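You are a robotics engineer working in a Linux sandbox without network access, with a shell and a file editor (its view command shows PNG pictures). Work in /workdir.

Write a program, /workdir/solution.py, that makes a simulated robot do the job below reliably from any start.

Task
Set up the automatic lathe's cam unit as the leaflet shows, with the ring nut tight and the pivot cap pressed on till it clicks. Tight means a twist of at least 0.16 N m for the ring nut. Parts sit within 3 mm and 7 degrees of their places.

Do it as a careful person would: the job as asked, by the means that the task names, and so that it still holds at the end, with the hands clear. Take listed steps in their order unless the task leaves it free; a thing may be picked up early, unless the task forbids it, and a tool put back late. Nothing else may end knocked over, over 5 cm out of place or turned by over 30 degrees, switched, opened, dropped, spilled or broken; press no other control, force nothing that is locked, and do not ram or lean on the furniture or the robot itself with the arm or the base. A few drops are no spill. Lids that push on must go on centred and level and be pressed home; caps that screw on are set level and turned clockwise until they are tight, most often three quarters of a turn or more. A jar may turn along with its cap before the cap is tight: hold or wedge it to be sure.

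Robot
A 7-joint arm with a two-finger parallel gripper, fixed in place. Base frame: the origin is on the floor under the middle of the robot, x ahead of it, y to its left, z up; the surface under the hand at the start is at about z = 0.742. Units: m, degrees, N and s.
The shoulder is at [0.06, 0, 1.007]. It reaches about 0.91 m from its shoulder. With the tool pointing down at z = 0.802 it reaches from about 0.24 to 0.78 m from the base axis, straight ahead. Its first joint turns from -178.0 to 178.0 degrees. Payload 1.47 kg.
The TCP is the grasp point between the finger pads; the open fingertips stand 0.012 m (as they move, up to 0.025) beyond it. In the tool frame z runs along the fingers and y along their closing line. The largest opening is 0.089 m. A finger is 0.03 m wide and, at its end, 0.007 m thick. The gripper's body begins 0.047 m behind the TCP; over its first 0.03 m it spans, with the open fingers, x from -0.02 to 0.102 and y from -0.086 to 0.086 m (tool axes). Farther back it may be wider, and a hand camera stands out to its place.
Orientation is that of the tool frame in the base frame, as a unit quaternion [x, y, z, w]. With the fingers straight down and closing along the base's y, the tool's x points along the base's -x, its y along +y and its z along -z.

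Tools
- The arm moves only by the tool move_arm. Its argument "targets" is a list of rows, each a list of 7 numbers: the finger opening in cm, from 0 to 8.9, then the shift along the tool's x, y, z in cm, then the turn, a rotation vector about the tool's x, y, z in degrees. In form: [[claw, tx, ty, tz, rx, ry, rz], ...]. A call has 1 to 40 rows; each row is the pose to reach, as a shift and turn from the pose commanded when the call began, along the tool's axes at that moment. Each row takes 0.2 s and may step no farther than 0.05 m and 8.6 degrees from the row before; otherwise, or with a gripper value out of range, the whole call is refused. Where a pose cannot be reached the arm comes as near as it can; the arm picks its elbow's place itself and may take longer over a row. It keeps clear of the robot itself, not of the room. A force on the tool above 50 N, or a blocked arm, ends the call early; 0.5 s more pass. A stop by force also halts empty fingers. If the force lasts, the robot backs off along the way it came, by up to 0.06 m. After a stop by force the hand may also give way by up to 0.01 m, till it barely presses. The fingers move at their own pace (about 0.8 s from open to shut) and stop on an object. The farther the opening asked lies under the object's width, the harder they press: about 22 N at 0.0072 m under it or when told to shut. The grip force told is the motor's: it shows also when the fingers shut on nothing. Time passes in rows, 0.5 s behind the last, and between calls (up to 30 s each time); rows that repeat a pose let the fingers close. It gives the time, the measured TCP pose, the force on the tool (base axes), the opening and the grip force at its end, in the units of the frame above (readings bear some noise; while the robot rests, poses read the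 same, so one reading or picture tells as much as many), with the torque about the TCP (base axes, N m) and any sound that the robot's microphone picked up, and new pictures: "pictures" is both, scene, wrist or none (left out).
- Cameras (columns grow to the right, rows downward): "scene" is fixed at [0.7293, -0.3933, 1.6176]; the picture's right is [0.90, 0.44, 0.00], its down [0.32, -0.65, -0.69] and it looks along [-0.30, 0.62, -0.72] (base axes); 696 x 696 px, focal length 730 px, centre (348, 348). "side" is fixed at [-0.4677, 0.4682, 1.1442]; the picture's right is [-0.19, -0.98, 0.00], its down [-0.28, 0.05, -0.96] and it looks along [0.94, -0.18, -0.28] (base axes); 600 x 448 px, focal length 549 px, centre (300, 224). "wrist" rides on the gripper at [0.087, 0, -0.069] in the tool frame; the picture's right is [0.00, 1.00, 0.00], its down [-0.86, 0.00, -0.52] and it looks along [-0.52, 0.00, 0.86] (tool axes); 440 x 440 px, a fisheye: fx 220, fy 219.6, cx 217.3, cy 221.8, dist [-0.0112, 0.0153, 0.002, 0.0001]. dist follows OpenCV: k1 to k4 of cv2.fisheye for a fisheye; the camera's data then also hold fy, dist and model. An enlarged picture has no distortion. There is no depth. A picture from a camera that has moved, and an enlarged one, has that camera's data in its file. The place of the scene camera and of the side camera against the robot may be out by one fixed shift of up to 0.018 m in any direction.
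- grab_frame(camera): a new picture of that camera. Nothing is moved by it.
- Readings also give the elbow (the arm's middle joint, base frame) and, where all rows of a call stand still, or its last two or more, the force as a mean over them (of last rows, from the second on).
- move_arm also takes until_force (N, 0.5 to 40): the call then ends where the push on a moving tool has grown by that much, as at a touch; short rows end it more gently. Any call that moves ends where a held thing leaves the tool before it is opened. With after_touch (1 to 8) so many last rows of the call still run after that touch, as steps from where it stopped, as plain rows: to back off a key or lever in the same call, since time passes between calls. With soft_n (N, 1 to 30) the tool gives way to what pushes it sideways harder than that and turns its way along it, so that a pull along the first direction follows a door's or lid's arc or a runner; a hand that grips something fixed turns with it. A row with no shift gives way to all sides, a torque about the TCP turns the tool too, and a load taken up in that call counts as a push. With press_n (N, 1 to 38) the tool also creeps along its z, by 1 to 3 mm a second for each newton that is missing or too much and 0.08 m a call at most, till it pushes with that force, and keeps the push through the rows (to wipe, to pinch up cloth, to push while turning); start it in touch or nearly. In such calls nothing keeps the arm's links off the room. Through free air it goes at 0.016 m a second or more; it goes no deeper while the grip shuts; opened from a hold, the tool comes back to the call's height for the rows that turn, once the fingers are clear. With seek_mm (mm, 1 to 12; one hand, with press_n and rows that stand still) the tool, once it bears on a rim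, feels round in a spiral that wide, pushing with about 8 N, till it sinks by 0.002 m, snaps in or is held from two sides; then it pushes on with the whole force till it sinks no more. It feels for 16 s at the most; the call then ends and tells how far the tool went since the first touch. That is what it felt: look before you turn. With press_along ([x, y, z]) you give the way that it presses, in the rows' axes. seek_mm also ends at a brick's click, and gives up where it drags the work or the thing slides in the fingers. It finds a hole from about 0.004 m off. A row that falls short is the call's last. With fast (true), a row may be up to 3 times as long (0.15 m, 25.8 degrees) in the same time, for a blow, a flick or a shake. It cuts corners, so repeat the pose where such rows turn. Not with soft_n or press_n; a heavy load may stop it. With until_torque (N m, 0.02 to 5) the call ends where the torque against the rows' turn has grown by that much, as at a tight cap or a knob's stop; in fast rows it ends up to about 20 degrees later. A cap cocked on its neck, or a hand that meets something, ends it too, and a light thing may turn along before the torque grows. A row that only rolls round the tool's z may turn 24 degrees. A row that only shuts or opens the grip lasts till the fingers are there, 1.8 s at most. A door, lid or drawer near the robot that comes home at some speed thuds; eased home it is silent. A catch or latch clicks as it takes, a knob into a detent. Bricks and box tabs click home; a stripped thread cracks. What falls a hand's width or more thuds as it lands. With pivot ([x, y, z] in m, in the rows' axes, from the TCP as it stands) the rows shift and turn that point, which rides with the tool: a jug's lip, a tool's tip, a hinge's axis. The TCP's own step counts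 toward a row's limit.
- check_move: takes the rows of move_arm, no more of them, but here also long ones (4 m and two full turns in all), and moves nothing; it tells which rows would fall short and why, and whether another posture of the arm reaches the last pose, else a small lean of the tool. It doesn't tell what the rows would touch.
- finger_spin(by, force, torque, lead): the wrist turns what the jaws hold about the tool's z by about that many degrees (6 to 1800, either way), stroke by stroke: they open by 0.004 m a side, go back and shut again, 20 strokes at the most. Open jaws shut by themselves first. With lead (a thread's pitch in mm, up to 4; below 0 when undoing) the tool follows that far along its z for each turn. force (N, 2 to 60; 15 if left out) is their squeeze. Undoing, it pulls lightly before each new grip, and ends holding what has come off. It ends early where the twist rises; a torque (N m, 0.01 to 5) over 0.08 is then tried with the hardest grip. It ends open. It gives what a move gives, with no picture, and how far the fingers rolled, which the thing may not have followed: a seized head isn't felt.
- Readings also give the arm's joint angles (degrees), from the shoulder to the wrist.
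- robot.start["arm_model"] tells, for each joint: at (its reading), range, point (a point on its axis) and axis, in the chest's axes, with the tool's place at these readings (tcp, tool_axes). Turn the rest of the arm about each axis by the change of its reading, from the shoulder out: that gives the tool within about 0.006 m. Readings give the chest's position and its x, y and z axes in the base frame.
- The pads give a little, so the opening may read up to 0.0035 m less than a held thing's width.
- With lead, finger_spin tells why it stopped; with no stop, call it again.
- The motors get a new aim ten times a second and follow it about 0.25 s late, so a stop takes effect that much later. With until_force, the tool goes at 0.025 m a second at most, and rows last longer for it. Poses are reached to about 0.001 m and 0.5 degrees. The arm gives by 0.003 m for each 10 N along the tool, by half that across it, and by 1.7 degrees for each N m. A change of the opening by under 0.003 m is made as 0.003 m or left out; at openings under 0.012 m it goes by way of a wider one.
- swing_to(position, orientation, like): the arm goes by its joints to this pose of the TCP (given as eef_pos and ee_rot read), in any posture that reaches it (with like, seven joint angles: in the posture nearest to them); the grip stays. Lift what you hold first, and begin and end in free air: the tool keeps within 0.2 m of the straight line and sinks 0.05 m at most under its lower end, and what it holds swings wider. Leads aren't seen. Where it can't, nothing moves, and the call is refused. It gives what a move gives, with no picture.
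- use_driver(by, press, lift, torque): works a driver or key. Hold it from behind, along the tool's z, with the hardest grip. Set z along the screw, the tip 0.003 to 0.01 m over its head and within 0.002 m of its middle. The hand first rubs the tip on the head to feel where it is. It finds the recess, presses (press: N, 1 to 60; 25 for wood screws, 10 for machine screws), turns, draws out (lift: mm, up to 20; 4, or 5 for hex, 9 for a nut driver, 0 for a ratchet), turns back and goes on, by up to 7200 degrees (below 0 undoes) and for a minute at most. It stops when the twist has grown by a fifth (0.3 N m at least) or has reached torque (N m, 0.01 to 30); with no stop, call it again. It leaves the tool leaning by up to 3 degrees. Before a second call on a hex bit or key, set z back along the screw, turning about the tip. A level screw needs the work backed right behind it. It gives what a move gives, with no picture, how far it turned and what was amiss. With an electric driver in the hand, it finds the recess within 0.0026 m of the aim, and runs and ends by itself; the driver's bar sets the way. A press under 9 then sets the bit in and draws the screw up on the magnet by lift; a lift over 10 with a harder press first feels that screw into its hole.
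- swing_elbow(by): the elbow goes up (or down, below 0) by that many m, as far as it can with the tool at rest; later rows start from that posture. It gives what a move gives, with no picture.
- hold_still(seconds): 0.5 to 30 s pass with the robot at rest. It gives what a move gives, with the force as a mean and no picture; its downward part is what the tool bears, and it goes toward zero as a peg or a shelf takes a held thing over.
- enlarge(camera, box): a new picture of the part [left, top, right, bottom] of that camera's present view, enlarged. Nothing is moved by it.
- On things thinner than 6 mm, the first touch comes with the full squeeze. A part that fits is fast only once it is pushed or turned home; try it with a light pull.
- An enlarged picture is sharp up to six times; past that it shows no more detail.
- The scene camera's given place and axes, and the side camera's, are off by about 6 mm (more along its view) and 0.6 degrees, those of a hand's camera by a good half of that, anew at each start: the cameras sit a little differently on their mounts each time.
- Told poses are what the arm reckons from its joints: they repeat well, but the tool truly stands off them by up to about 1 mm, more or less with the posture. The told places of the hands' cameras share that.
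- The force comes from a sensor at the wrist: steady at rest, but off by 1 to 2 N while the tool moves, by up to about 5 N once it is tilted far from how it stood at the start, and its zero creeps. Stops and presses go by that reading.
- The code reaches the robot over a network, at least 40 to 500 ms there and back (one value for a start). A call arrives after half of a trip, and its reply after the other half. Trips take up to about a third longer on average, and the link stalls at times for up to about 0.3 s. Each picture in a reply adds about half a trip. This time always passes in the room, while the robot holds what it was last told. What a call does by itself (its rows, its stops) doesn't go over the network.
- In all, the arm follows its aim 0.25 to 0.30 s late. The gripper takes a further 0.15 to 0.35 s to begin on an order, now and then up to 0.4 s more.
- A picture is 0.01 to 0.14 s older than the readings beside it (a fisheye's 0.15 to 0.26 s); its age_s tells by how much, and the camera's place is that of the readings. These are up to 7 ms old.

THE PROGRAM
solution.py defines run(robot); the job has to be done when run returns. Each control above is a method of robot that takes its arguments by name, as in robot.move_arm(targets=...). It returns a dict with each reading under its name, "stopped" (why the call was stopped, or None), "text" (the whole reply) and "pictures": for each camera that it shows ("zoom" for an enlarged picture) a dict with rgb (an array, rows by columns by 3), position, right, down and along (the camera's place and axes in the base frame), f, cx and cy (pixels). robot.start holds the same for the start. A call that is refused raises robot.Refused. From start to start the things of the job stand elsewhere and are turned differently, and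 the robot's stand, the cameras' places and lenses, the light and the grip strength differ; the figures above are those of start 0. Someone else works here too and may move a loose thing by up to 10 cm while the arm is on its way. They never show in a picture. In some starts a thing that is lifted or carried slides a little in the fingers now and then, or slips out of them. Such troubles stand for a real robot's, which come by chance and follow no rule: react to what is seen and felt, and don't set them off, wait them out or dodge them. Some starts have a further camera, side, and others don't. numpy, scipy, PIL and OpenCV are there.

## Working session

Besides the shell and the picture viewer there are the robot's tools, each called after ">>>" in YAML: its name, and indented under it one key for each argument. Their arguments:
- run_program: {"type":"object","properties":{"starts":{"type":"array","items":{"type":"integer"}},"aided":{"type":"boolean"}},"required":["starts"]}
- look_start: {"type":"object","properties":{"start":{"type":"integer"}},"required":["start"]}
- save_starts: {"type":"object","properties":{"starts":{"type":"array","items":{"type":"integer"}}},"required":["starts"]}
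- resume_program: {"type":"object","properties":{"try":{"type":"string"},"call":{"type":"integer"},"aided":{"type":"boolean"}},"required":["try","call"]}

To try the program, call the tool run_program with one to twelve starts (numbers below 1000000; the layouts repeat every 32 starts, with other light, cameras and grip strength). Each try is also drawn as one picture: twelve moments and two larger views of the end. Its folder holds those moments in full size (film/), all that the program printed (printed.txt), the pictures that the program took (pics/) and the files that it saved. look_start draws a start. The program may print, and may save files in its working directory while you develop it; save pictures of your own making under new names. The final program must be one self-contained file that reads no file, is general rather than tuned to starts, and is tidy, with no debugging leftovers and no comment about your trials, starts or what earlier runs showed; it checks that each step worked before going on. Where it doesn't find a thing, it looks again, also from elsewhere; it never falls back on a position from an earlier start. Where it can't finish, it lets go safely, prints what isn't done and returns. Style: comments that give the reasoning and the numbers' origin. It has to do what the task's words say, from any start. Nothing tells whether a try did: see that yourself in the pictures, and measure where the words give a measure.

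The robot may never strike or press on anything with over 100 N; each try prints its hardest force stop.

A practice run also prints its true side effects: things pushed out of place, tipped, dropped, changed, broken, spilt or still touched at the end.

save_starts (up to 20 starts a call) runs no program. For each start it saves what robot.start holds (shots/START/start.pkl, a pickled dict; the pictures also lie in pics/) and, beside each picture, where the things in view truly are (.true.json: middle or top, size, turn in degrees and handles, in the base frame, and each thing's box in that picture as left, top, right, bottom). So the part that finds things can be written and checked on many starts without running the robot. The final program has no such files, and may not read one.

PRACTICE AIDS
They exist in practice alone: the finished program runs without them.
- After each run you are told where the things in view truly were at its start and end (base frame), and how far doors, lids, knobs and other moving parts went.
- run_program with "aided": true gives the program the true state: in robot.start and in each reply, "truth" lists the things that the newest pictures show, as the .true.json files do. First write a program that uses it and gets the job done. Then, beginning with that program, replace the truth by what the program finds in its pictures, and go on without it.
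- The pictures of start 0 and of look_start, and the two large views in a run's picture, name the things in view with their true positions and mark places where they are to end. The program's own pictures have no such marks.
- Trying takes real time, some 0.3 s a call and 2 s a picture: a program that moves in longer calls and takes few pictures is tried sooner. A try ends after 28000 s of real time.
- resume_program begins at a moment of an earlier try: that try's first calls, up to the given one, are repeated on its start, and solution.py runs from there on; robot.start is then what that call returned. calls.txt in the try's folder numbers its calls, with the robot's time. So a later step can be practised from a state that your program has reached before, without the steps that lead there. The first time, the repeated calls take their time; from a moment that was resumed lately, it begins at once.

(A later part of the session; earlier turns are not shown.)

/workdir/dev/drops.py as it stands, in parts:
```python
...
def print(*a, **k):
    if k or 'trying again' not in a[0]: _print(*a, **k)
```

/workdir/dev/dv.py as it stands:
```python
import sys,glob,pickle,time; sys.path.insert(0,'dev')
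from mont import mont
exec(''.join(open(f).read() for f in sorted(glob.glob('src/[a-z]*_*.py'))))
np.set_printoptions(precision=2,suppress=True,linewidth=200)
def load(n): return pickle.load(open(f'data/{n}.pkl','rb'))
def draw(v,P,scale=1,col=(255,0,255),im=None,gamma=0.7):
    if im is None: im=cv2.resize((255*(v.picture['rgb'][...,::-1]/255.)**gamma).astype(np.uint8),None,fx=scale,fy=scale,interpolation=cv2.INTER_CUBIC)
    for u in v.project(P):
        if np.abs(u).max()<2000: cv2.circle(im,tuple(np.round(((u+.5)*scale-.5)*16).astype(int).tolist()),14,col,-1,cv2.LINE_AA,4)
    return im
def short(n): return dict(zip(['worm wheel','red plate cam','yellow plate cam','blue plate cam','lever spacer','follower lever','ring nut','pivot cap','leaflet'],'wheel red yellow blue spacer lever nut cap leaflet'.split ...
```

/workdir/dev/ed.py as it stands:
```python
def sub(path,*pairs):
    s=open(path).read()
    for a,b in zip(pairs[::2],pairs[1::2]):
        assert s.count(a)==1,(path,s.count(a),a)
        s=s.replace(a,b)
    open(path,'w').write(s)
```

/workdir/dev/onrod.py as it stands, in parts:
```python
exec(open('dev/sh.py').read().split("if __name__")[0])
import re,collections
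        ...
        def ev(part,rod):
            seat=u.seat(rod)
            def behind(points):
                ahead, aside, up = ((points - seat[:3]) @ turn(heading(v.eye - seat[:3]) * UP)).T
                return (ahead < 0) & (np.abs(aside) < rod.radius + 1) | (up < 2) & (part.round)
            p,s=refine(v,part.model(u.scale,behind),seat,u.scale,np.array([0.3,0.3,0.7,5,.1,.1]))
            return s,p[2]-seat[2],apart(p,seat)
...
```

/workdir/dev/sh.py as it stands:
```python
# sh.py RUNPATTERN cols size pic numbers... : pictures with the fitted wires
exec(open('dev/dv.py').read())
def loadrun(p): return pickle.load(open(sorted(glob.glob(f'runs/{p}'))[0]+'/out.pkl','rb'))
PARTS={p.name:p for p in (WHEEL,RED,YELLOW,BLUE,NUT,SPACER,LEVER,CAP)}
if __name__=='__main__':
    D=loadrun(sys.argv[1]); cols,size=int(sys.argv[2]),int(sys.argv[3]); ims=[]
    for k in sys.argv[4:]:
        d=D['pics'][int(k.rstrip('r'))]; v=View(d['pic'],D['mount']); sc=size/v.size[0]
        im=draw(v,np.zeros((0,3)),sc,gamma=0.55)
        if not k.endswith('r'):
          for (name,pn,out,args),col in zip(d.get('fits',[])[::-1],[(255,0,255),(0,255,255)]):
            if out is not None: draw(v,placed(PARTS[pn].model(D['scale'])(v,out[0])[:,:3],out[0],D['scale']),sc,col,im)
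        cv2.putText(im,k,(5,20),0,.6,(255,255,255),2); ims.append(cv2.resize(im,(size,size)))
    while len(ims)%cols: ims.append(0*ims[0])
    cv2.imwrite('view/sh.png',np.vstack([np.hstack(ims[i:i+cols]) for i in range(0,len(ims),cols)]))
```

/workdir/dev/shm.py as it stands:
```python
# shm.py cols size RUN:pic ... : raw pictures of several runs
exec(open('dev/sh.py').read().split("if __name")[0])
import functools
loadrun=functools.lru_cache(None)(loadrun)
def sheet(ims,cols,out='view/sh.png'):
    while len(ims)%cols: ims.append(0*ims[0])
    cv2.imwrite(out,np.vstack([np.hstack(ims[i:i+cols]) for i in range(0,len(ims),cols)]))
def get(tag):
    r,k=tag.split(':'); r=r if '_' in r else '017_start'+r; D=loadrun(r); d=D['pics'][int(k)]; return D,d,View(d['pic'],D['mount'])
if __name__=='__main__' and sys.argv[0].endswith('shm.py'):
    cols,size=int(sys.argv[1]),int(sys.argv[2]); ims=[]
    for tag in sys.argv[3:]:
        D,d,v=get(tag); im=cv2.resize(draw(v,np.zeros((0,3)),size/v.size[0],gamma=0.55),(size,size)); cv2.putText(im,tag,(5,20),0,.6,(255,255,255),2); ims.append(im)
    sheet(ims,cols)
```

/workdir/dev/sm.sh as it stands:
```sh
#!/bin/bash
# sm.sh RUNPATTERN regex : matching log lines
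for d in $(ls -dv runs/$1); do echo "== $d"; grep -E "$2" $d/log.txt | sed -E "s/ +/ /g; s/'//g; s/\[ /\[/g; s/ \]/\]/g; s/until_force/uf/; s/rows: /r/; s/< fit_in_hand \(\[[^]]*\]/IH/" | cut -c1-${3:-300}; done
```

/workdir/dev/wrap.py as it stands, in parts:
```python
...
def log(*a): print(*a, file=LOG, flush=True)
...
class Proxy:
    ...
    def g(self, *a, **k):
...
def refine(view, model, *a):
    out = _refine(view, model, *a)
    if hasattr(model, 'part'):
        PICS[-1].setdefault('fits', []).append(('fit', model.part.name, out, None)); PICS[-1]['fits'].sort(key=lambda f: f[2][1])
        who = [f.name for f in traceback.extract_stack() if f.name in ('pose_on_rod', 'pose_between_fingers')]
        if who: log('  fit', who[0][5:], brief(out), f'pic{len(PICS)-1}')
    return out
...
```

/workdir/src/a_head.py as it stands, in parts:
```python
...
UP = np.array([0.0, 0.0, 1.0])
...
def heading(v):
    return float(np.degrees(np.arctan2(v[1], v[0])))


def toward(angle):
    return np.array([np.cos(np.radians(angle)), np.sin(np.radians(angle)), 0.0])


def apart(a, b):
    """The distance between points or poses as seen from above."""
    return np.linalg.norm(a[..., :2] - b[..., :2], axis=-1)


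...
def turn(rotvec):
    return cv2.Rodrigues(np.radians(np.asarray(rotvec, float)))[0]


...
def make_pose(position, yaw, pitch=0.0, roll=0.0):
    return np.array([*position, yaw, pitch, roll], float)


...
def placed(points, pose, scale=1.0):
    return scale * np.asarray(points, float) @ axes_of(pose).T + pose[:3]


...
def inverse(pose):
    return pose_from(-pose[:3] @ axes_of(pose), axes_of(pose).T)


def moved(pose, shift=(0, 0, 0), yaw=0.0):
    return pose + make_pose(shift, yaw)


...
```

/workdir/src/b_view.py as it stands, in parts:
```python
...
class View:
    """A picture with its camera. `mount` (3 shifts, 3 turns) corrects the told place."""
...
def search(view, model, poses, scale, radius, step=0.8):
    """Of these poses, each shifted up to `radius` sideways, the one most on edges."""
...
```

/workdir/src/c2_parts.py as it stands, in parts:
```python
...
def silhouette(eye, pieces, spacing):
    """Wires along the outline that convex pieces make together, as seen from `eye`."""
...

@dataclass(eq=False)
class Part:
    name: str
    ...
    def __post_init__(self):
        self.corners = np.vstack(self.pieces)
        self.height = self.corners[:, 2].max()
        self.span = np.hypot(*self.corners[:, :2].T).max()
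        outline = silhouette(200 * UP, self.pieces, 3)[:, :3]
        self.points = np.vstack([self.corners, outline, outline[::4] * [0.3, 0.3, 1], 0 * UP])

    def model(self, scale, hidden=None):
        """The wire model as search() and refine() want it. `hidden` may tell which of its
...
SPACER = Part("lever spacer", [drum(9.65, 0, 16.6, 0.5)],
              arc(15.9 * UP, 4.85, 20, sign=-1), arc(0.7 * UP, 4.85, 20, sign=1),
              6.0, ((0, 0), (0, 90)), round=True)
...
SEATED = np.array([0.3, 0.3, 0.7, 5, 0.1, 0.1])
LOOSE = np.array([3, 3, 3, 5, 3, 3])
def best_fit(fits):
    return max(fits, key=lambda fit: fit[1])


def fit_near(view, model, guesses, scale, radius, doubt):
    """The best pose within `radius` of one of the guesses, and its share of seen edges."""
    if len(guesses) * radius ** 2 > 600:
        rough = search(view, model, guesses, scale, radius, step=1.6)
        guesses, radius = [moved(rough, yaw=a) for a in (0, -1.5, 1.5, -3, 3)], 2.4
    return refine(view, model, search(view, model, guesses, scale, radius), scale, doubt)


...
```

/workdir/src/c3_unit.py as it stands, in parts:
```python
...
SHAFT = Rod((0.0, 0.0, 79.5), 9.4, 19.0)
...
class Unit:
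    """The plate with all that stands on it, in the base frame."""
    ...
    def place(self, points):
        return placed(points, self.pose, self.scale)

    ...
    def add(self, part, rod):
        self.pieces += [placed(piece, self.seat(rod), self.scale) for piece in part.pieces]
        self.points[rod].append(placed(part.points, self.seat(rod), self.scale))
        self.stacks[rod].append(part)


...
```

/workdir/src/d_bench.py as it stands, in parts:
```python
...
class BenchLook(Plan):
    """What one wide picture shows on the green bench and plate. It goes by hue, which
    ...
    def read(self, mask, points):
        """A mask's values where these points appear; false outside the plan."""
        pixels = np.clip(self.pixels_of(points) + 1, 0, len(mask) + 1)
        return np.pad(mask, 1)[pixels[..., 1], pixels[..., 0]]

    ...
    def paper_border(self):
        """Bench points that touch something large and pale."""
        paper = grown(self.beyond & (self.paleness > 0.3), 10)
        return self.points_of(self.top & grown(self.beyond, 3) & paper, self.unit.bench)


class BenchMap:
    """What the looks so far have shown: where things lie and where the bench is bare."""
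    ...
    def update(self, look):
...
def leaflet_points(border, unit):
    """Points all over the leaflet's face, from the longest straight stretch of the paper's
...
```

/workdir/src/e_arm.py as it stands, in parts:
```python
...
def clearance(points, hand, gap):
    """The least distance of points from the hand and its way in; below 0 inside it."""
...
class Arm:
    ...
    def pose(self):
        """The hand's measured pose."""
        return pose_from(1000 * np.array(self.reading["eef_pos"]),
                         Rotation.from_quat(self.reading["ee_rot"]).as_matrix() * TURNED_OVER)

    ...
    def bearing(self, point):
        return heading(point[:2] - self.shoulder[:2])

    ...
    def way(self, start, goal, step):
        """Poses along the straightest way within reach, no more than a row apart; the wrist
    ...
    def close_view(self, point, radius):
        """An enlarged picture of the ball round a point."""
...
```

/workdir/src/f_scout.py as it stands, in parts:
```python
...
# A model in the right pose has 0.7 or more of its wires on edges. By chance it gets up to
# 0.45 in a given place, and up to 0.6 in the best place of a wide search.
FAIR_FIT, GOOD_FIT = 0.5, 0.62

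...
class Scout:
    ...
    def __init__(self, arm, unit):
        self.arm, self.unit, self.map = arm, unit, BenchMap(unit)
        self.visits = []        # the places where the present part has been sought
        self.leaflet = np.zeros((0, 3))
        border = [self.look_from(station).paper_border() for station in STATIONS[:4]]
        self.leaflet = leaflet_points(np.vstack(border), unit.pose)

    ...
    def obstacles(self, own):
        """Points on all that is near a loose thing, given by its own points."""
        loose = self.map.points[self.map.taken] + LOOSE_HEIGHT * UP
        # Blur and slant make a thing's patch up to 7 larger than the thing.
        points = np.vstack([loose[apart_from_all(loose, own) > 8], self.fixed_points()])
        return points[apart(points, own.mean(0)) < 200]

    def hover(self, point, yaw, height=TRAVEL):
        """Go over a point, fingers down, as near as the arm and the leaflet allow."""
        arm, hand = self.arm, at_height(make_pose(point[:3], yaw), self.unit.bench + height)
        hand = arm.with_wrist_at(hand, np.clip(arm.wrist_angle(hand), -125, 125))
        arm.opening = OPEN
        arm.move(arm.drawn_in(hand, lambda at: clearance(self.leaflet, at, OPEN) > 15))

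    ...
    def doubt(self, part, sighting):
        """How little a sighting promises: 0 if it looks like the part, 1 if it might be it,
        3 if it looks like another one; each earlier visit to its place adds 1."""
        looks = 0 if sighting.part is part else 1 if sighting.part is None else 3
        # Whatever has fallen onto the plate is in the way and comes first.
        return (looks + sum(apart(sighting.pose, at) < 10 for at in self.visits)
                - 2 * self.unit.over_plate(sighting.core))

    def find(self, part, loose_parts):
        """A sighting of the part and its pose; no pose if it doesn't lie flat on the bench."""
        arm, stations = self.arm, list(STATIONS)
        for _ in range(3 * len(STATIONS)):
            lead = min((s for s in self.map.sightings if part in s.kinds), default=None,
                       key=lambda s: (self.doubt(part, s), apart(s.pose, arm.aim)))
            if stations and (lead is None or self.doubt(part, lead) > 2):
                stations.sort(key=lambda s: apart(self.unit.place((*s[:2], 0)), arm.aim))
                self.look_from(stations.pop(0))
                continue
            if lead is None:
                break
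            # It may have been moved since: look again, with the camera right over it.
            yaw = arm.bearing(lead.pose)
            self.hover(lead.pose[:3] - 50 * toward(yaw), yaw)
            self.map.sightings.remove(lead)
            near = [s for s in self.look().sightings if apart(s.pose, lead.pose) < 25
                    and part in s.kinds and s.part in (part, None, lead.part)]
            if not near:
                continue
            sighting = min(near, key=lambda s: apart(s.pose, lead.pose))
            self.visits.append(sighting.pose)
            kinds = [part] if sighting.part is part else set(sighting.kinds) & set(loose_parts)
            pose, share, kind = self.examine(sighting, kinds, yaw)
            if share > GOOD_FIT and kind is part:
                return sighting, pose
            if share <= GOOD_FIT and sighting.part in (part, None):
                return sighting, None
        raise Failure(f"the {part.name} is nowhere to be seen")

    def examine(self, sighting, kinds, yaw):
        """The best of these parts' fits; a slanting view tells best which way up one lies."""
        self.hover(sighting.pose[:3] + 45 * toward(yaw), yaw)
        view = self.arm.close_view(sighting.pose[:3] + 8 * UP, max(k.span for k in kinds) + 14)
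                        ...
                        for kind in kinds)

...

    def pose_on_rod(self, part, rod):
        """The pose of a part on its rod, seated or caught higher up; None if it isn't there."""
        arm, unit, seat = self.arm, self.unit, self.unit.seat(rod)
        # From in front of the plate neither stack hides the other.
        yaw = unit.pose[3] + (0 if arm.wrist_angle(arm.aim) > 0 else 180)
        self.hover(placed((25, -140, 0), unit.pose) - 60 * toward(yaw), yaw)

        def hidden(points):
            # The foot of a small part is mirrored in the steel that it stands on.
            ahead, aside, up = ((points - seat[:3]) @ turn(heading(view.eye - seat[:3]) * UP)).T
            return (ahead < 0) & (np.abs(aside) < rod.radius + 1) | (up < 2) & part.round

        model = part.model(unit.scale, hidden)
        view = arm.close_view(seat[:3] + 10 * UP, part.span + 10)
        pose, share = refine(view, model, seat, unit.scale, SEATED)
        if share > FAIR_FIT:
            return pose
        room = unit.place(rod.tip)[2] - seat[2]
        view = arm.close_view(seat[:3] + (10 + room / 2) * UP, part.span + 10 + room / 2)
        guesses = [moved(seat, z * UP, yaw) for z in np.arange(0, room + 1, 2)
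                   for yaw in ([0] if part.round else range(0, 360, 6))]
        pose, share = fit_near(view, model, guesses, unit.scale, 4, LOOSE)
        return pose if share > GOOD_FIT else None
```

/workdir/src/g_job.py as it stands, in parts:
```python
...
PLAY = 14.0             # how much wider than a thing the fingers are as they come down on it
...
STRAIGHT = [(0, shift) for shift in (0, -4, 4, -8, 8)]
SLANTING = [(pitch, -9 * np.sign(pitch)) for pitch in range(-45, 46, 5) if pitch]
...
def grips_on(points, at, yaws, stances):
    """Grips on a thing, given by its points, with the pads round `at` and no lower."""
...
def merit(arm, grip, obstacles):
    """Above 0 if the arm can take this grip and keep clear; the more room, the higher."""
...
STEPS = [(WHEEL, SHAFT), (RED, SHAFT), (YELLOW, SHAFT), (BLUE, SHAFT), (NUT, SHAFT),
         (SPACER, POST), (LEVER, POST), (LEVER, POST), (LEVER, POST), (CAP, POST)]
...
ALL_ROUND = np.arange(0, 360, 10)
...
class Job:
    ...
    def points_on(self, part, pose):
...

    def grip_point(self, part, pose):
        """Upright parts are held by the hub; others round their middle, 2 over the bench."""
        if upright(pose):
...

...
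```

```bash
cd /workdir && dev/sm.sh '020_start5' '^!|SLIP|TURNED|do_step|pose_on_rod \[|examine|approach|turn_up|set_down|thread' 110 | grep -v "not in the fingers" | awk '/do_step lever sp/{p=1} p' | head -70
```

```text
> do_step lever spacer
< examine ([389.02 109.09 742.7 0.82 -0.02 0.01] 0.96 lever spacer)
> approach G([389. 109.1 773.9 20.8 0. 0.],20.7)
SLIP* lever spacer from [85. -107. 80.] to [74. -90. 11.] tilt 90 #437
< examine ([391.39 287.97 753.03 118.51 -0. 89.96] 0.96 lever spacer)
! put_on Retry("the hand cant get at it") #453
< examine ([391.56 287.86 753.03 118.48 -0. 89.97] 0.96 lever spacer)
! put_on Retry("the hand cant get at it") #469
< examine ([391.71 287.84 753.03 118.47 -0. 89.96] 0.96 lever spacer)
! put_on Retry("the hand cant get at it") #485
< examine ([391.72 287.98 753.03 118.48 -0. 89.97] 0.96 lever spacer)
! put_on Retry("the hand cant get at it") #536
< examine ([391.66 287.76 753.03 118.63 -0. 89.96] 0.96 lever spacer)
! put_on Retry("the hand cant get at it") #587
< examine ([391.56 288.08 753.03 118.39 -0. 89.96] 0.96 lever spacer)
! put_on Retry("the hand cant get at it") #638
< examine ([391.57 287.9 753.03 118.5 -0. 89.96] 0.96 lever spacer)
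! put_on Retry("the hand cant get at it") #689
< examine ([391.55 288.11 753.03 118.46 -0. 89.96] 0.96 lever spacer)
! put_on Retry("the hand cant get at it") #740
< examine ([391.76 287.96 753.03 118.61 -0. 89.96] 0.96 lever spacer)
! put_on Retry("the hand cant get at it") #791
< examine ([391.64 287.88 753.03 118.58 -0. 89.97] 0.96 lever spacer)
! put_on Retry("the hand cant get at it") #842
< examine ([391.75 287.8 753.03 118.5 -0. 89.97] 0.97 lever spacer)
! put_on Retry("the hand cant get at it") #893
< examine ([391.85 287.94 753.03 118.63 -0. 89.96] 0.96 lever spacer)
! put_on Retry("the hand cant get at it") #944
< examine ([391.41 287.84 753.03 118.41 -0. 89.97] 0.96 lever spacer)
! put_on Retry("the hand cant get at it") #995
< examine ([392.06 287.98 753.03 118.44 -0. 89.97] 0.96 lever spacer)
! put_on Retry("the hand cant get at it") #1046
< examine ([391.64 287.94 753.03 118.64 -0. 89.97] 0.95 lever spacer)
! put_on Retry("the hand cant get at it") #1097
! do_step Failure("the lever spacer wont go on") #1106
> do_step follower lever
< examine ([458.37 189.24 742.7 177.12 -0.03 -0.02] 0.89 follower lever)
> approach G([458.4 189.2 775.2 387.1 0. 0.],20.8)
> set_down
< examine ([295.97 526.28 742.7 124.67 -0.04 0.01] 0.95 follower lever)
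> approach G([296. 526.3 771.2 124.7 0. 0.],20.8)
SLIP* follower lever from [-142. -117. 57.] to [-19. -97. 9.] tilt 169 #1155
< pose_on_rod [429.52 345.34 763.06 553. 0.77 3.26]
! put_on Failure("the hand cant get at the follower lever on its rod") #1165
> do_step follower lever
< examine ([341.53 358.74 760.23 14.82 -9.99 180.02] 0.83 follower lever)
> approach G([338.3 357.9 777.6 14.8 -30. 0.],20.8)
> set_down
< examine ([435.98 171.75 760.23 347.68 -9.98 180.02] 0.95 follower lever)
> approach G([447.1 169.3 773.6 347.7 35. 0.],20.8)
> turn_up follower lever [435.98 171.75 760.23 347.68 -9.98 180.02]
TURNED follower lever from [35. -153. 54.] to [36. -147. 8.] tilt 0 #1207
< examine ([327.58 289.42 742.7 132.78 0. -0.] 0.95 follower lever)
> approach G([327.6 289.4 771.2 132.8 0. 0.],20.8)
SLIP* follower lever from [205. -152. 58.] to [88. -111. 8.] tilt 170 #1237
< examine ([396.3 261.36 760.23 297.33 -10.01 179.99] 0.90 follower lever)
> approach G([401.5 251.2 773.6 297.3 35. 0.],20.8)
> turn_up follower lever [396.3 261.36 760.23 297.33 -10.01 179.99]
TURNED follower lever from [-122. 68. 54.] to [-102. 61. 8.] tilt 0 #1267
< examine ([395.34 525.37 742.7 162.8 0. 0.01] 0.92 follower lever)
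> approach G([395.3 525.4 771.2 162.8 0. 0.],20.8)
> thread follower lever
< thread True
< pose_on_rod [431.38 345.75 763.17 310.64 0.03 -0.03]
> do_step follower lever
< examine ([525.06 76.17 742.7 47.75 -0.02 0.01] 0.92 follower lever)
> approach G([525.1 76.2 771.2 47.7 0. 0.],20.8)
SLIP* follower lever from [231. -128. 58.] to [114. -112. 10.] tilt 90 #1327
< pose_on_rod [431.66 346.58 768.62 311.3 3.27 0.39]
> approach G([431.7 346.3 797.1 311.3 0. 0.],20.8)
```

```bash
cd /workdir && cat > dev/replay.py <<'EOF'
exec(open('dev/sh.py').read().split("if __name__")[0])
def replay(run,call,nsteps):
    D=loadrun(run); u=Unit(D['unit'],D['scale'])
    for p,r in (STEPS[:nsteps] if isinstance(nsteps,int) else [STEPS[k] for k in nsteps]): u.add(p,r)
    arm=object.__new__(Arm); arm.shoulder=np.array([60.,0,1007]); sc=object.__new__(Scout); sc.arm,sc.unit,sc.map,sc.visits=arm,u,BenchMap(u),[]
    border=[]
    for k,d in enumerate(D['pics']):
        if d['n']>call: break
        if d['cam']=='wrist' and k>=7:
            look=BenchLook(View(d['pic'],D['mount']),u); sc.map.update(look)
            if len(border)<4: border.append(look.paper_border())
    sc.leaflet=leaflet_points(np.vstack(border),u.pose)
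    job=object.__new__(Job); job.arm,job.unit,job.scout=arm,u,sc
    return job,D,k-1
def plot(u,sets,c,half=120,k=4):
    im=np.full((2*half*k,2*half*k,3),255,np.uint8); c=placed(c[:3],inverse(u.pose))
    for P,col in sets:
        for q in placed(P,inverse(u.pose)): cv2.circle(im,(int((q[0]-c[0]+half)*k),int((c[1]-q[1]+half)*k)),2,col,-1)
    cv2.imwrite('view/sh.png',im)
EOF
cat > /tmp/r.py <<'EOF'
exec(open('dev/replay.py').read())
job,D,k=replay('020_start5',453,5); pose=np.array([391.39,287.97,753.03,118.51,0,89.96]); pts=job.points_on(SPACER,pose); ob=job.scout.obstacles(pts)
at=job.grip_point(SPACER,pose); print(at,job.unit.bench,k)
G=list(grips_on(pts,at,pose[3]+ALL_ROUND,STRAIGHT+SLANTING))
r=sorted(((clearance(ob,g.hand,g.width+PLAY),merit(job.arm,g,ob),g.hand,g.width) for g in G),key=lambda t:-t[1])
for x in r[:5]: print(x)
plot(job.unit,[(ob,(0,0,0)),(pts,(0,0,255))],pose,100,3)
EOF
python /tmp/r.py
```

```text
[398.68 291.93 744.7 ] 742.6988203107102 107
(np.float64(-4.8059089740035255), np.float64(-6.3059089740035255), array([391.41, 295.29, 769.25, 338.51,   0.  ,   0.  ]), np.float64(26.227311781642584))
(np.float64(-4.805908974003536), np.float64(-6.305908974003536), array([391.41, 295.29, 769.25, 158.51,   0.  ,   0.  ]), np.float64(26.22731178164264))
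(np.float64(-5.020528746270957), np.float64(-6.520528746270957), array([390.92, 293.9 , 769.24, 348.51,   0.  ,   0.  ]), np.float64(26.577209674275537))
(np.float64(-5.02052874627098), np.float64(-6.52052874627098), array([390.92, 293.9 , 769.24, 168.51,   0.  ,   0.  ]), np.float64(26.577209674275537))
(np.float64(-5.023155305483812), np.float64(-6.523155305483812), array([394.91, 297.63, 770.67, 128.51,  -5.  ,   0.  ]), np.float64(20.934385091050444))
```

View /workdir/view/sh.png

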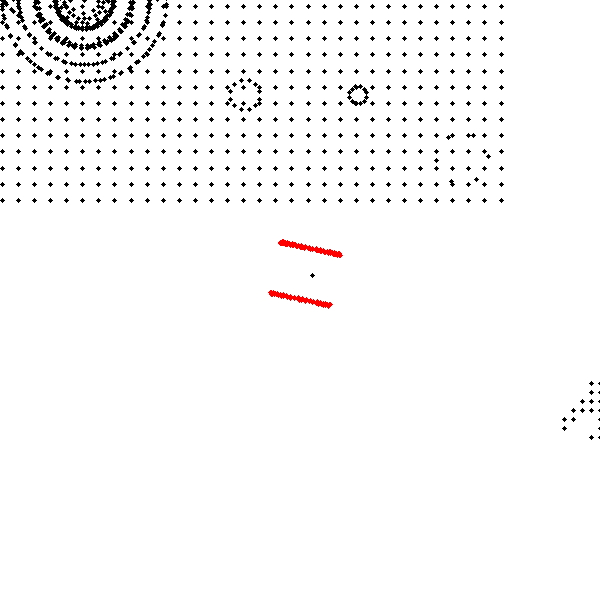

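```bash
cd /workdir && python - <<'EOF'
import sys; sys.path.insert(0,'dev')
from ed import sub
sub('src/c2_parts.py',
'''        outline = silhouette(200 * UP, self.pieces, 3)[:, :3]
        self.points = np.vstack([self.corners, outline, outline[::4] * [0.3, 0.3, 1], 0 * UP])
''','''        self.points = np.vstack([points_in(piece) for piece in self.pieces])
''',
'''@dataclass(eq=False)
class Part:''','''def points_in(piece):
    """Points all round a convex piece at its foot, waist and top, and some inside it."""
    rim = silhouette(200 * UP, [piece], 3)[:, :3]
    plan = np.vstack([rim, (rim[::3] + piece.mean(0)) / 2, piece.mean(0)]) * [1, 1, 0]
    heights = np.linspace(piece[:, 2].min(), piece[:, 2].max(), 3)
    return np.vstack([plan + z * UP for z in heights])


@dataclass(eq=False)
class Part:''')
EOF
dev/sm.sh '020_start*' 'fit on_rod|pose_on_rod None' 100 | grep -B1 "None" | grep fit | awk '{print $(NF-1)}' | sort | tr '\n' ' '; dev/sm.sh '020_start5' 'fit on_rod' | tail -22 | head -12;  dev/sm.sh '020_start5' '^!|SLIP|TURNED|do_step|pose_on_rod \[|examine|approach|turn_up|set_down|thread' 110 | tail -8
```

```text
0.24) 0.27) 0.27) 0.28) 0.30) 0.31) 0.31) 0.33) 0.33) 0.33) 0.36) 0.36) 0.37) 0.39) 0.40) 0.40) 0.41) 0.41) 0.41) 0.42) 0.42) 0.45) 0.48) 0.55) 0.56) 0.61)  fit on_rod ([431.94 345.69 777.77 311.42 -0. -0.01] 0.35) pic365
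 fit on_rod ([432.03 346.36 768.99 309.43 1.76 2.26] 0.92) pic366
 fit on_rod ([431.37 345.59 777.76 311.24 -0. 0.01] 0.32) pic369
 fit on_rod ([431.9 345.73 770.15 309.73 0.32 2.14] 0.86) pic370
 fit on_rod ([430.91 346.07 777.33 310.06 0.02 0.01] 0.42) pic373
 fit on_rod ([431.99 346.37 769.37 309.92 1.48 1.88] 0.92) pic374
 fit on_rod ([431.74 345.8 778.42 312. 0. -0.] 0.34) pic377
 fit on_rod ([431.62 346.04 770.12 309.06 0.4 1.74] 0.88) pic378
 fit on_rod ([431.47 346.22 778.67 311.73 0.01 0.01] 0.31) pic381
 fit on_rod ([425.9 344.24 778.63 671.94 4.59 -9.25] 0.67) pic382
 fit on_rod ([431.03 346.73 778.78 311.28 -0.01 0.01] 0.39) pic386
 fit on_rod ([431.57 345.67 769.79 309.66 0.5 1.75] 0.88) pic387
> thread follower lever
< thread True
< pose_on_rod [432.06 346.39 768.82 309.62 1.08 2.15]
> approach G([431.7 346. 797.3 309.6 0. 0.],20.7)
> thread follower lever
< thread True
< pose_on_rod [432.16 346.48 769.02 310.05 1.26 1.95]
! do_step Failure("the follower lever wont go on") #1650
```

```bash
cd /workdir && grep -h "fit on_rod" runs/020_start5/log.txt | grep -E "553|0\.(55|56|61)\)"; grep -H "fit on_rod" runs/020_start[024]/log.txt | grep -E "0\.(55|56|61)\)"; python dev/shm.py 4 330 020_start5:$(grep -h "fit on_rod" runs/020_start5/log.txt | grep " 553\." | sed 's/.*pic//') 020_start5:366 020_start0:28 020_start0:28r
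```

```text
  fit on_rod ([426.7  344.58 766.82 311.08   2.07  -3.91] 0.55) pic105
  fit on_rod ([429.52 345.34 763.06 553.     0.77   3.26] 0.71) pic310
  fit on_rod ([429.57 345.13 764.34 553.35   2.37   3.74] 0.61) pic326
runs/020_start2/log.txt:  fit on_rod ([479.05 429.62 780.99 562.71  -1.86  -1.47] 0.56) pic132Traceback (most recent call last):
  File "/workdir/dev/shm.py", line 13, in <module>
    D,d,v=get(tag); im=cv2.resize(draw(v,np.zeros((0,3)),size/v.size[0],gamma=0.55),(size,size)); cv2.putText(im,tag,(5,20),0,.6,(255,255,255),2); ims.append(im)
          ~~~^^^^^
  File "/workdir/dev/shm.py", line 9, in get
    r,k=tag.split(':'); r=r if '_' in r else '017_start'+r; D=loadrun(r); d=D['pics'][int(k)]; return D,d,View(d['pic'],D['mount'])
    ^^^
ValueError: not enough values to unpack (expected 2, got 1)
```

View /workdir/view/sh.png

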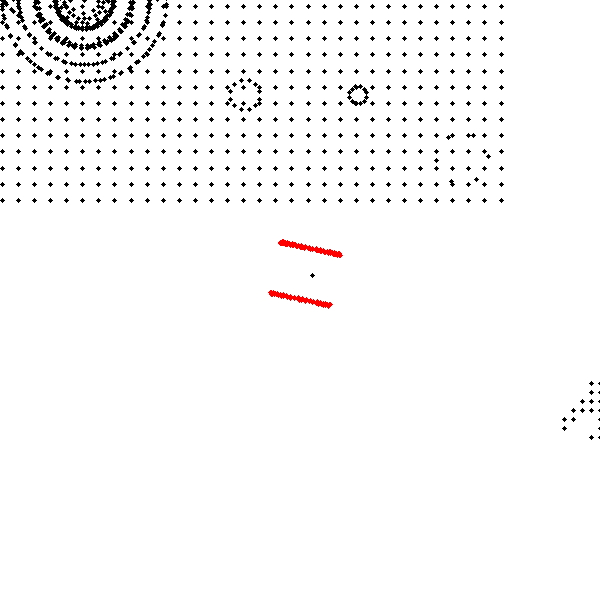

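```bash
cd /workdir && python dev/sh.py 020_start5 2 330 310 366 && cp view/sh.png /tmp/a.png && python dev/sh.py 020_start0 2 330 28 28r && python -c "
import cv2,numpy as np; cv2.imwrite('view/sh.png',np.hstack([cv2.imread('/tmp/a.png'),cv2.imread('view/sh.png')]))"
```

```text
(no output)
```

View /workdir/view/sh.png

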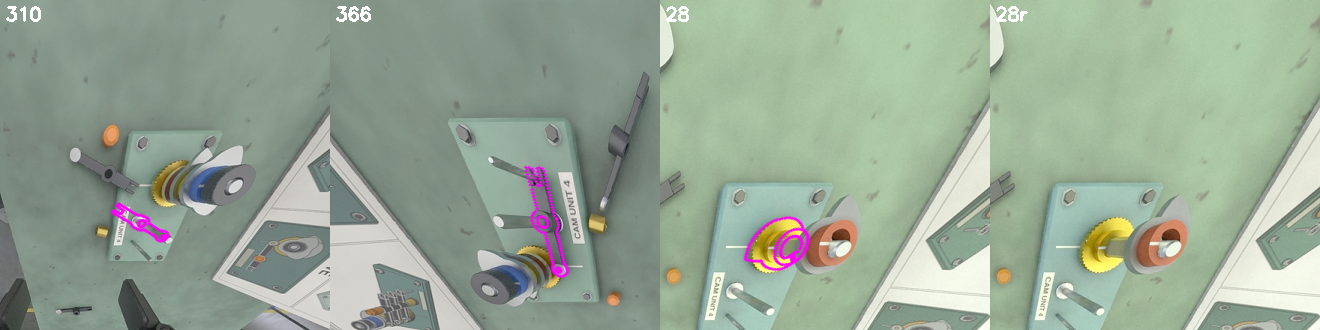

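```bash
cd /workdir && python - <<'EOF'
import sys; sys.path.insert(0,'dev')
from ed import sub
sub('dev/onrod.py','p,s=refine(v,part.model(u.scale,behind),seat,u.scale,np.array([0.3,0.3,0.7,5,.1,.1]))','p,s=best_fit(refine(v,part.model(u.scale,behind),moved(seat,z*UP),u.scale,SEATED) for z in (0,5,8,11))')
EOF
python dev/onrod.py '01[89]*' '020_start[24]'; grep "763.17" runs/020_start5/log.txt
```

```text
('blue cam', '+') 9 share [0.91 0.96 0.97] dz [-0.03  0.13  0.69] dxy 1.08
('blue cam', '-') 9 share [0.2  0.21 0.32] dz [-1.16  5.95 10.82] dxy 0.96
('follower lever', '+') 27 share [0.74 0.9  0.97] dz [-1.05 -0.35  0.22] dxy 0.99
('follower lever', '-') 27 share [0.11 0.31 0.5 ] dz [-0.37  5.86 11.45] dxy 0.48
('lever spacer', '+') 9 share [0.63 0.72 0.83] dz [-0.05  0.33  1.46] dxy 0.67
('lever spacer', '-') 9 share [0.   0.   0.18] dz [0.   0.   5.48] dxy 0.36
('pivot cap', '+') 9 share [0.97 0.97 1.  ] dz [-0.4   0.21  0.78] dxy 0.65
('pivot cap', '-') 9 share [0.17 0.23 0.28] dz [0.61 5.22 8.12] dxy 0.66
('red cam', '+') 9 share [0.88 0.95 0.97] dz [-0.17  0.63  0.91] dxy 0.65
('red cam', '-') 9 share [0.13 0.15 0.27] dz [-0.57  0.25  8.46] dxy 0.59
('ring nut', '+') 9 share [0.84 0.9  0.91] dz [-0.21  0.13  0.6 ] dxy 1.05
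('ring nut', '-') 9 share [0.15 0.19 0.37] dz [-0.08  4.66 10.54] dxy 0.59
('worm wheel', '+') 9 share [0.66 0.71 0.76] dz [-0.35  0.53  1.18] dxy 0.54
('yellow cam', '+') 9 share [0.88 0.94 0.95] dz [-0.25  0.19  0.82] dxy 0.75
('yellow cam', '-') 9 share [0.16 0.17 0.26] dz [-1.78  4.72 12.53] dxy 0.73
  fit on_rod ([431.38 345.75 763.17 310.64   0.03  -0.03] 0.53) pic336
< pose_on_rod [431.38 345.75 763.17 310.64   0.03  -0.03]
```

```bash
cd /workdir && python - <<'EOF'
import sys; sys.path.insert(0,'dev')
from ed import sub
s=open('src/f_scout.py').read()
a=s.index('    def pose_on_rod(')
s=s[:a]+'''    def pose_on_rod(self, part, rod):
        """The pose of a part on its rod, seated or caught higher up; None if it isn't there."""
        arm, scale, seat = self.arm, self.unit.scale, self.unit.seat(rod)
        # From the plate's nearest front corner the other stack isn't in the way.
        yaw = arm.bearing(seat) + (125 if rod is SHAFT else -125)
        self.hover(seat[:3] + 55 * toward(yaw), yaw)

        def hidden(points):
            # The foot of a small part is mirrored in the steel that it stands on.
            ahead, aside, up = ((points - seat[:3]) @ turn(heading(view.eye - seat[:3]) * UP)).T
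            return (ahead < 0) & (np.abs(aside) < rod.radius + 1) | (up < 2) & part.round

        model = part.model(scale, hidden)
        view = arm.close_view(seat[:3] + 12 * UP, part.span + 12)
        pose, share = best_fit(refine(view, model, moved(seat, z * UP), scale, SEATED)
                               for z in (0, 5, 8, 11))
        if share > FAIR_FIT:
            return pose
        # What fell onto the rod may sit at any height and be turned, or hang askew.
        room = self.unit.place(rod.tip)[2] - seat[2]
        view = arm.close_view(seat[:3] + (8 + room / 2) * UP, np.hypot(part.span, room / 2) + 8)
        turned, straight = ([0], [0]) if part.round else (range(0, 360, 6), range(-24, 25, 8))
        attitudes = [(yaw, 0, 0) for yaw in turned] + [
            (yaw, *12 * toward(a)[:2]) for yaw in straight for a in range(0, 360, 45)]
        guesses = [seat + make_pose(z * UP, *attitude)
                   for z in np.arange(0, room + 2, 3) for attitude in attitudes]
        pose, _ = fit_near(view, model, guesses, scale, 5, LOOSE)
        pose, share = refine(view, model, pose, scale, LOOSE)
        return pose if share > GOOD_FIT and pose[2] > seat[2] - 4 else None


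'''
open('src/f_scout.py','w').write(s)
sub('src/f_scout.py','FAIR_FIT, GOOD_FIT = 0.5, 0.62','FAIR_FIT, GOOD_FIT = 0.55, 0.62','# 0.45 in a given place','# 0.5 in a given place',
'# the places where the present part has been sought','# where the present part has been sought in vain',
'each earlier visit to its place adds 1','each vain visit to its place adds 1',
'apart(sighting.pose, at) < 10','apart(sighting.pose, at) < 20',
'''            if not near:
                continue
            sighting = min(near, key=lambda s: apart(s.pose, lead.pose))
            self.visits.append(sighting.pose)
            kinds = [part] if sighting.part is part else set(sighting.kinds) & set(loose_parts)
            pose, share, kind = self.examine(sighting, kinds, yaw)
            if share > GOOD_FIT and kind is part:
                return sighting, pose
''','''            self.visits.append(lead.pose)
            if not near:
                continue
            sighting = min(near, key=lambda s: apart(s.pose, lead.pose))
            kinds = [part] if sighting.part is part else set(sighting.kinds) & set(loose_parts)
            pose, share, kind = self.examine(sighting, kinds, yaw)
            if share > GOOD_FIT and kind is part:
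                self.visits.pop()
                return sighting, pose
''')
EOF
dev/sm.sh '020_start*' 'fit between' | awk '{print $(NF-1)}' | sort | uniq -c | head -30 | tr '\n' ' '; dev/sm.sh '020_start2' '^[<>!]|SLIP|TURNED' 170 | awk '/do_step yellow/{p=1} /do_step blue/{p=0} /do_step ring/{p=1} /do_step lever/{p=0} p' | grep -vE "put_on|held_now|< find|< pick"
```

```text
      1 0.13)       1 0.21)       1 0.38)       1 0.39)       1 0.53)       1 0.55)       5 0.58)       2 0.59)       3 0.60)       2 0.61)       3 0.62)       1 0.63)       1 0.64)       7 0.65)       4 0.66)       9 0.67)      10 0.68)       5 0.69)       7 0.71)       2 0.72)       5 0.74)       4 0.75)       2 0.77)       4 0.78)       4 0.79)       5 0.80)      12 0.81)       8 0.82)       4 0.83)      10 0.84) > do_step yellow cam
< look yellow cam[-198. 10.], ring nut[-81. -36.] pic39
< look blue cam[-323. -78.], yellow cam[-196. 8.], ring nut[-79. -38.] pic40
< examine ([312.05 617.61 740.79 334.16 0.01 -0.05] 0.97 yellow cam)
> approach G([312.1 617.6 772.3 454.2 0. 0.],31.5)
SLIP* yellow cam from [-146. -66. 60.] to [-48. -23. 25.] tilt 5 #188
< look ?[-42. -30.], ?[-90. -39.] pic45
< look lever spacer[147. -203.], ?[-59. -30.] pic46
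< pose_on_rod None
< look blue cam[-325. -77.], ?[-47. -31.], ?[-93. -38.] pic49
< examine ([413.02 493.08 750.71 299.9 0. 90.] 0.39 lever spacer)
> approach G([409.6 490.8 784.8 186.3 10. 0.],35.3)
> set_down
< look lever spacer[147. -204.], yellow cam[-18. -112.], ring nut[-82. -37.] pic51
< look lever spacer[147. -203.], yellow cam[-19. -113.], follower lever[164. -132.], ring nut[-83. -37.] pic52
< examine ([372.76 411.51 740.78 332.94 0.02 -0.01] 0.98 yellow cam)
> approach G([372.8 411.5 772.3 422.9 0. 0.],31.5)
> thread yellow cam
< thread True
< pose_on_rod [458.95 485.55 792.63 320.26 0.08 0.04]
> do_step ring nut
< look ring nut[-74. -34.] pic79
< examine ([380.49 506.85 740.78 6. 0.01 -0.01] 0.97 ring nut)
> approach G([374.7 512.4 769.2 136. 0. 0.],30.8)
SLIP* ring nut from [-38. -101. 61.] to [-47. -21. 23.] tilt 180 #356
< look ring nut[-44. -22.] pic84
< look lever spacer[146. -203.], ?[-57. -25.] pic85
< pose_on_rod None
< look ring nut[-46. -23.] pic88
< examine ([411.8 501.83 756.12 322.16 -0. 90.01] 0.65 ring nut)
< look ring nut[-42. -23.] pic90
< look ?[-53. -24.] pic91
< look ring nut[-46. -23.] pic92
< examine ([410.91 501.97 756.12 321.63 -0. 90.01] 0.56 ring nut)
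> approach G([405.9 497.6 787. 375. -25. 0.],30.1)
> set_down
< look ring nut[-107. -33.] pic94
< look ring nut[-107. -33.] pic95
< examine ([354.29 527.59 756.26 0.69 0.02 179.97] 0.94 ring nut)
> approach G([347.2 539.6 771.3 120.7 35. 0.],30.7)
> turn_up ring nut [354.29 527.59 756.26 0.69 0.02 179.97]
TURNED ring nut from [-69. -119. 32.] to [-45. -113. 15.] tilt 90 #424
< look ?[-46. -114.] pic97
< look ?[-39. -114.] pic98
< look lever spacer[146. -203.], follower lever[164. -132.], ?[-45. -115.] pic99
< examine ([344.75 430.28 756.12 60.72 0. 90.03] 0.88 ring nut)
> approach G([363.5 419.8 771.3 -29.3 35. 0.],30.7)
> turn_up ring nut [344.75 430.28 756.12 60.72 0. 90.03]
TURNED ring nut from [25. -138. 28.] to [41. -139. 8.] tilt 0 #449
< look lever spacer[147. -204.], follower lever[167. -130.], ring nut[40. -139.] pic101
< look ring nut[42. -139.] pic102
< look lever spacer[147. -204.], follower lever[166. -130.], ring nut[40. -139.] pic103
< examine ([401.7 352.72 740.78 -0.25 0.02 -0.01] 0.99 ring nut)
> approach G([401.7 352.7 769.2 69.7 0. 0.],30.8)
> thread ring nut
< thread True
> tighten [458.6 485.88 823.25 320.53 0. 0.] None
< pose_on_rod [458.94 485.28 823.13 318.55 0.01 0.06]
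```

```bash
cd /workdir && cat > dev/shares.py <<'EOF'
import sys,glob,re,collections,numpy as np
R=collections.defaultdict(dict)
for pat in sys.argv[1:]:
  for d in glob.glob('runs/'+pat):
    for n,l in enumerate(open(d+'/log.txt')):
        if l.startswith('> do_step'): part=l[10:].strip()
        m=re.search(r'fit (\w+) .* ([\d.]+)\) pic(\d+)',l)
        if m: k=d[5:]+':'+m[3]; R[m[1],part][k]=max(float(m[2]),R[m[1],part].get(k,0))
        m=re.search(r'< examine .*\] ([\d.]+) (.*)\)',l)
        if m: R['examine',m[2]][d[5:]+f':L{n}']=float(m[1])
for k in sorted(R):
    it=sorted(R[k].items(),key=lambda t:t[1]); lo=.45
    print(k[0][:7],k[1],len(it),'med',np.median([v for _,v in it if v>lo]).round(2),[f'{a.replace("_start","/")}={v}' for a,v in it if v>lo][:5])
EOF
python dev/shares.py '020*'
```

```text
between blue cam 15 med 0.95 ['020/4:72=0.92', '020/5:83=0.93', '020/5:63=0.94', '020/5:64=0.94', '020/5:85=0.94']
between follower lever 76 med 0.8 ['020/5:389=0.55', '020/5:380=0.58', '020/5:393=0.58', '020/5:405=0.6', '020/5:404=0.61']
between lever spacer 18 med 0.94 ['020/2:113=0.8', '020/4:97=0.81', '020/2:121=0.83', '020/5:100=0.84', '020/2:112=0.84']
between pivot cap 12 med 0.96 ['020/4:167=0.94', '020/4:168=0.96', '020/4:184=0.96', '020/4:185=0.96', '020/2:183=0.96']
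between red cam 21 med 0.95 ['020/4:46=0.85', '020/5:29=0.88', '020/5:28=0.89', '020/4:32=0.91', '020/4:33=0.91']
between ring nut 15 med 0.97 ['020/4:81=0.85', '020/4:90=0.89', '020/5:90=0.93', '020/4:82=0.95', '020/2:82=0.96']
between worm wheel 18 med 0.84 ['020/5:14=0.74', '020/4:26=0.77', '020/5:22=0.79', '020/4:13=0.81', '020/0:13=0.81']
between yellow cam 19 med 0.99 ['020/5:56=0.96', '020/4:51=0.96', '020/5:48=0.97', '020/4:64=0.97', '020/2:42=0.97']
examine blue cam 6 med 0.94 ['020/5:L551=0.93', '020/4:L520=0.93', '020/2:L505=0.93', '020/5:L507=0.94', '020/5:L416=0.95']
examine follower lever 24 med 0.92 ['020/2:L1055=0.78', '020/5:L1767=0.83', '020/4:L1170=0.83', '020/4:L1015=0.84', '020/4:L905=0.86']
examine lever spacer 46 med 0.81 ['020/0:L684=0.46', '020/0:L716=0.46', '020/0:L780=0.46', '020/0:L828=0.46', '020/0:L852=0.46']
examine pivot cap 6 med 0.97 ['020/4:L1337=0.85', '020/4:L1279=0.96', '020/2:L1394=0.96', '020/4:L1429=0.98', '020/2:L1453=0.99']
examine red cam 10 med 0.93 ['020/4:L258=0.86', '020/5:L250=0.9', '020/5:L159=0.92', '020/2:L111=0.92', '020/4:L201=0.93']
examine ring nut 9 med 0.95 ['020/2:L640=0.56', '020/2:L616=0.65', '020/2:L723=0.88', '020/2:L679=0.94', '020/5:L603=0.95']
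examine worm wheel 7 med 0.76 ['020/4:L103=0.7', '020/5:L105=0.73', '020/4:L147=0.75', '020/0:L46=0.76', '020/4:L46=0.77']
examine yellow cam 7 med 0.95 ['020/4:L356=0.92', '020/5:L363=0.94', '020/4:L413=0.95', '020/4:L458=0.95', '020/5:L303=0.96']
on_rod blue cam 8 med 0.94 ['020/4:77=0.93', '020/2:78=0.93', '020/4:76=0.94', '020/5:86=0.99']
on_rod follower lever 55 med 0.9 ['020/5:336=0.53', '020/2:132=0.56', '020/5:326=0.61', '020/5:382=0.67', '020/5:361=0.69']
on_rod lever spacer 10 med 0.71 ['020/5:105=0.55', '020/4:114=0.71', '020/2:123=0.8']
on_rod pivot cap 6 med 1.0 ['020/4:186=1.0', '020/2:193=1.0']
on_rod red cam 11 med 0.93 ['020/0:28=0.48', '020/2:38=0.91', '020/4:48=0.95', '020/5:44=0.97']
on_rod ring nut 9 med 0.9 ['020/4:92=0.87', '020/5:96=0.9', '020/2:108=0.91', '020/5:95=0.97']
on_rod worm wheel 10 med 0.7 ['020/4:29=0.67', '020/0:19=0.68', '020/2:18=0.69', '020/2:19=0.7', '020/0:18=0.7']
on_rod yellow cam 9 med 0.94 ['020/4:68=0.88', '020/2:57=0.94', '020/5:59=0.97']
```

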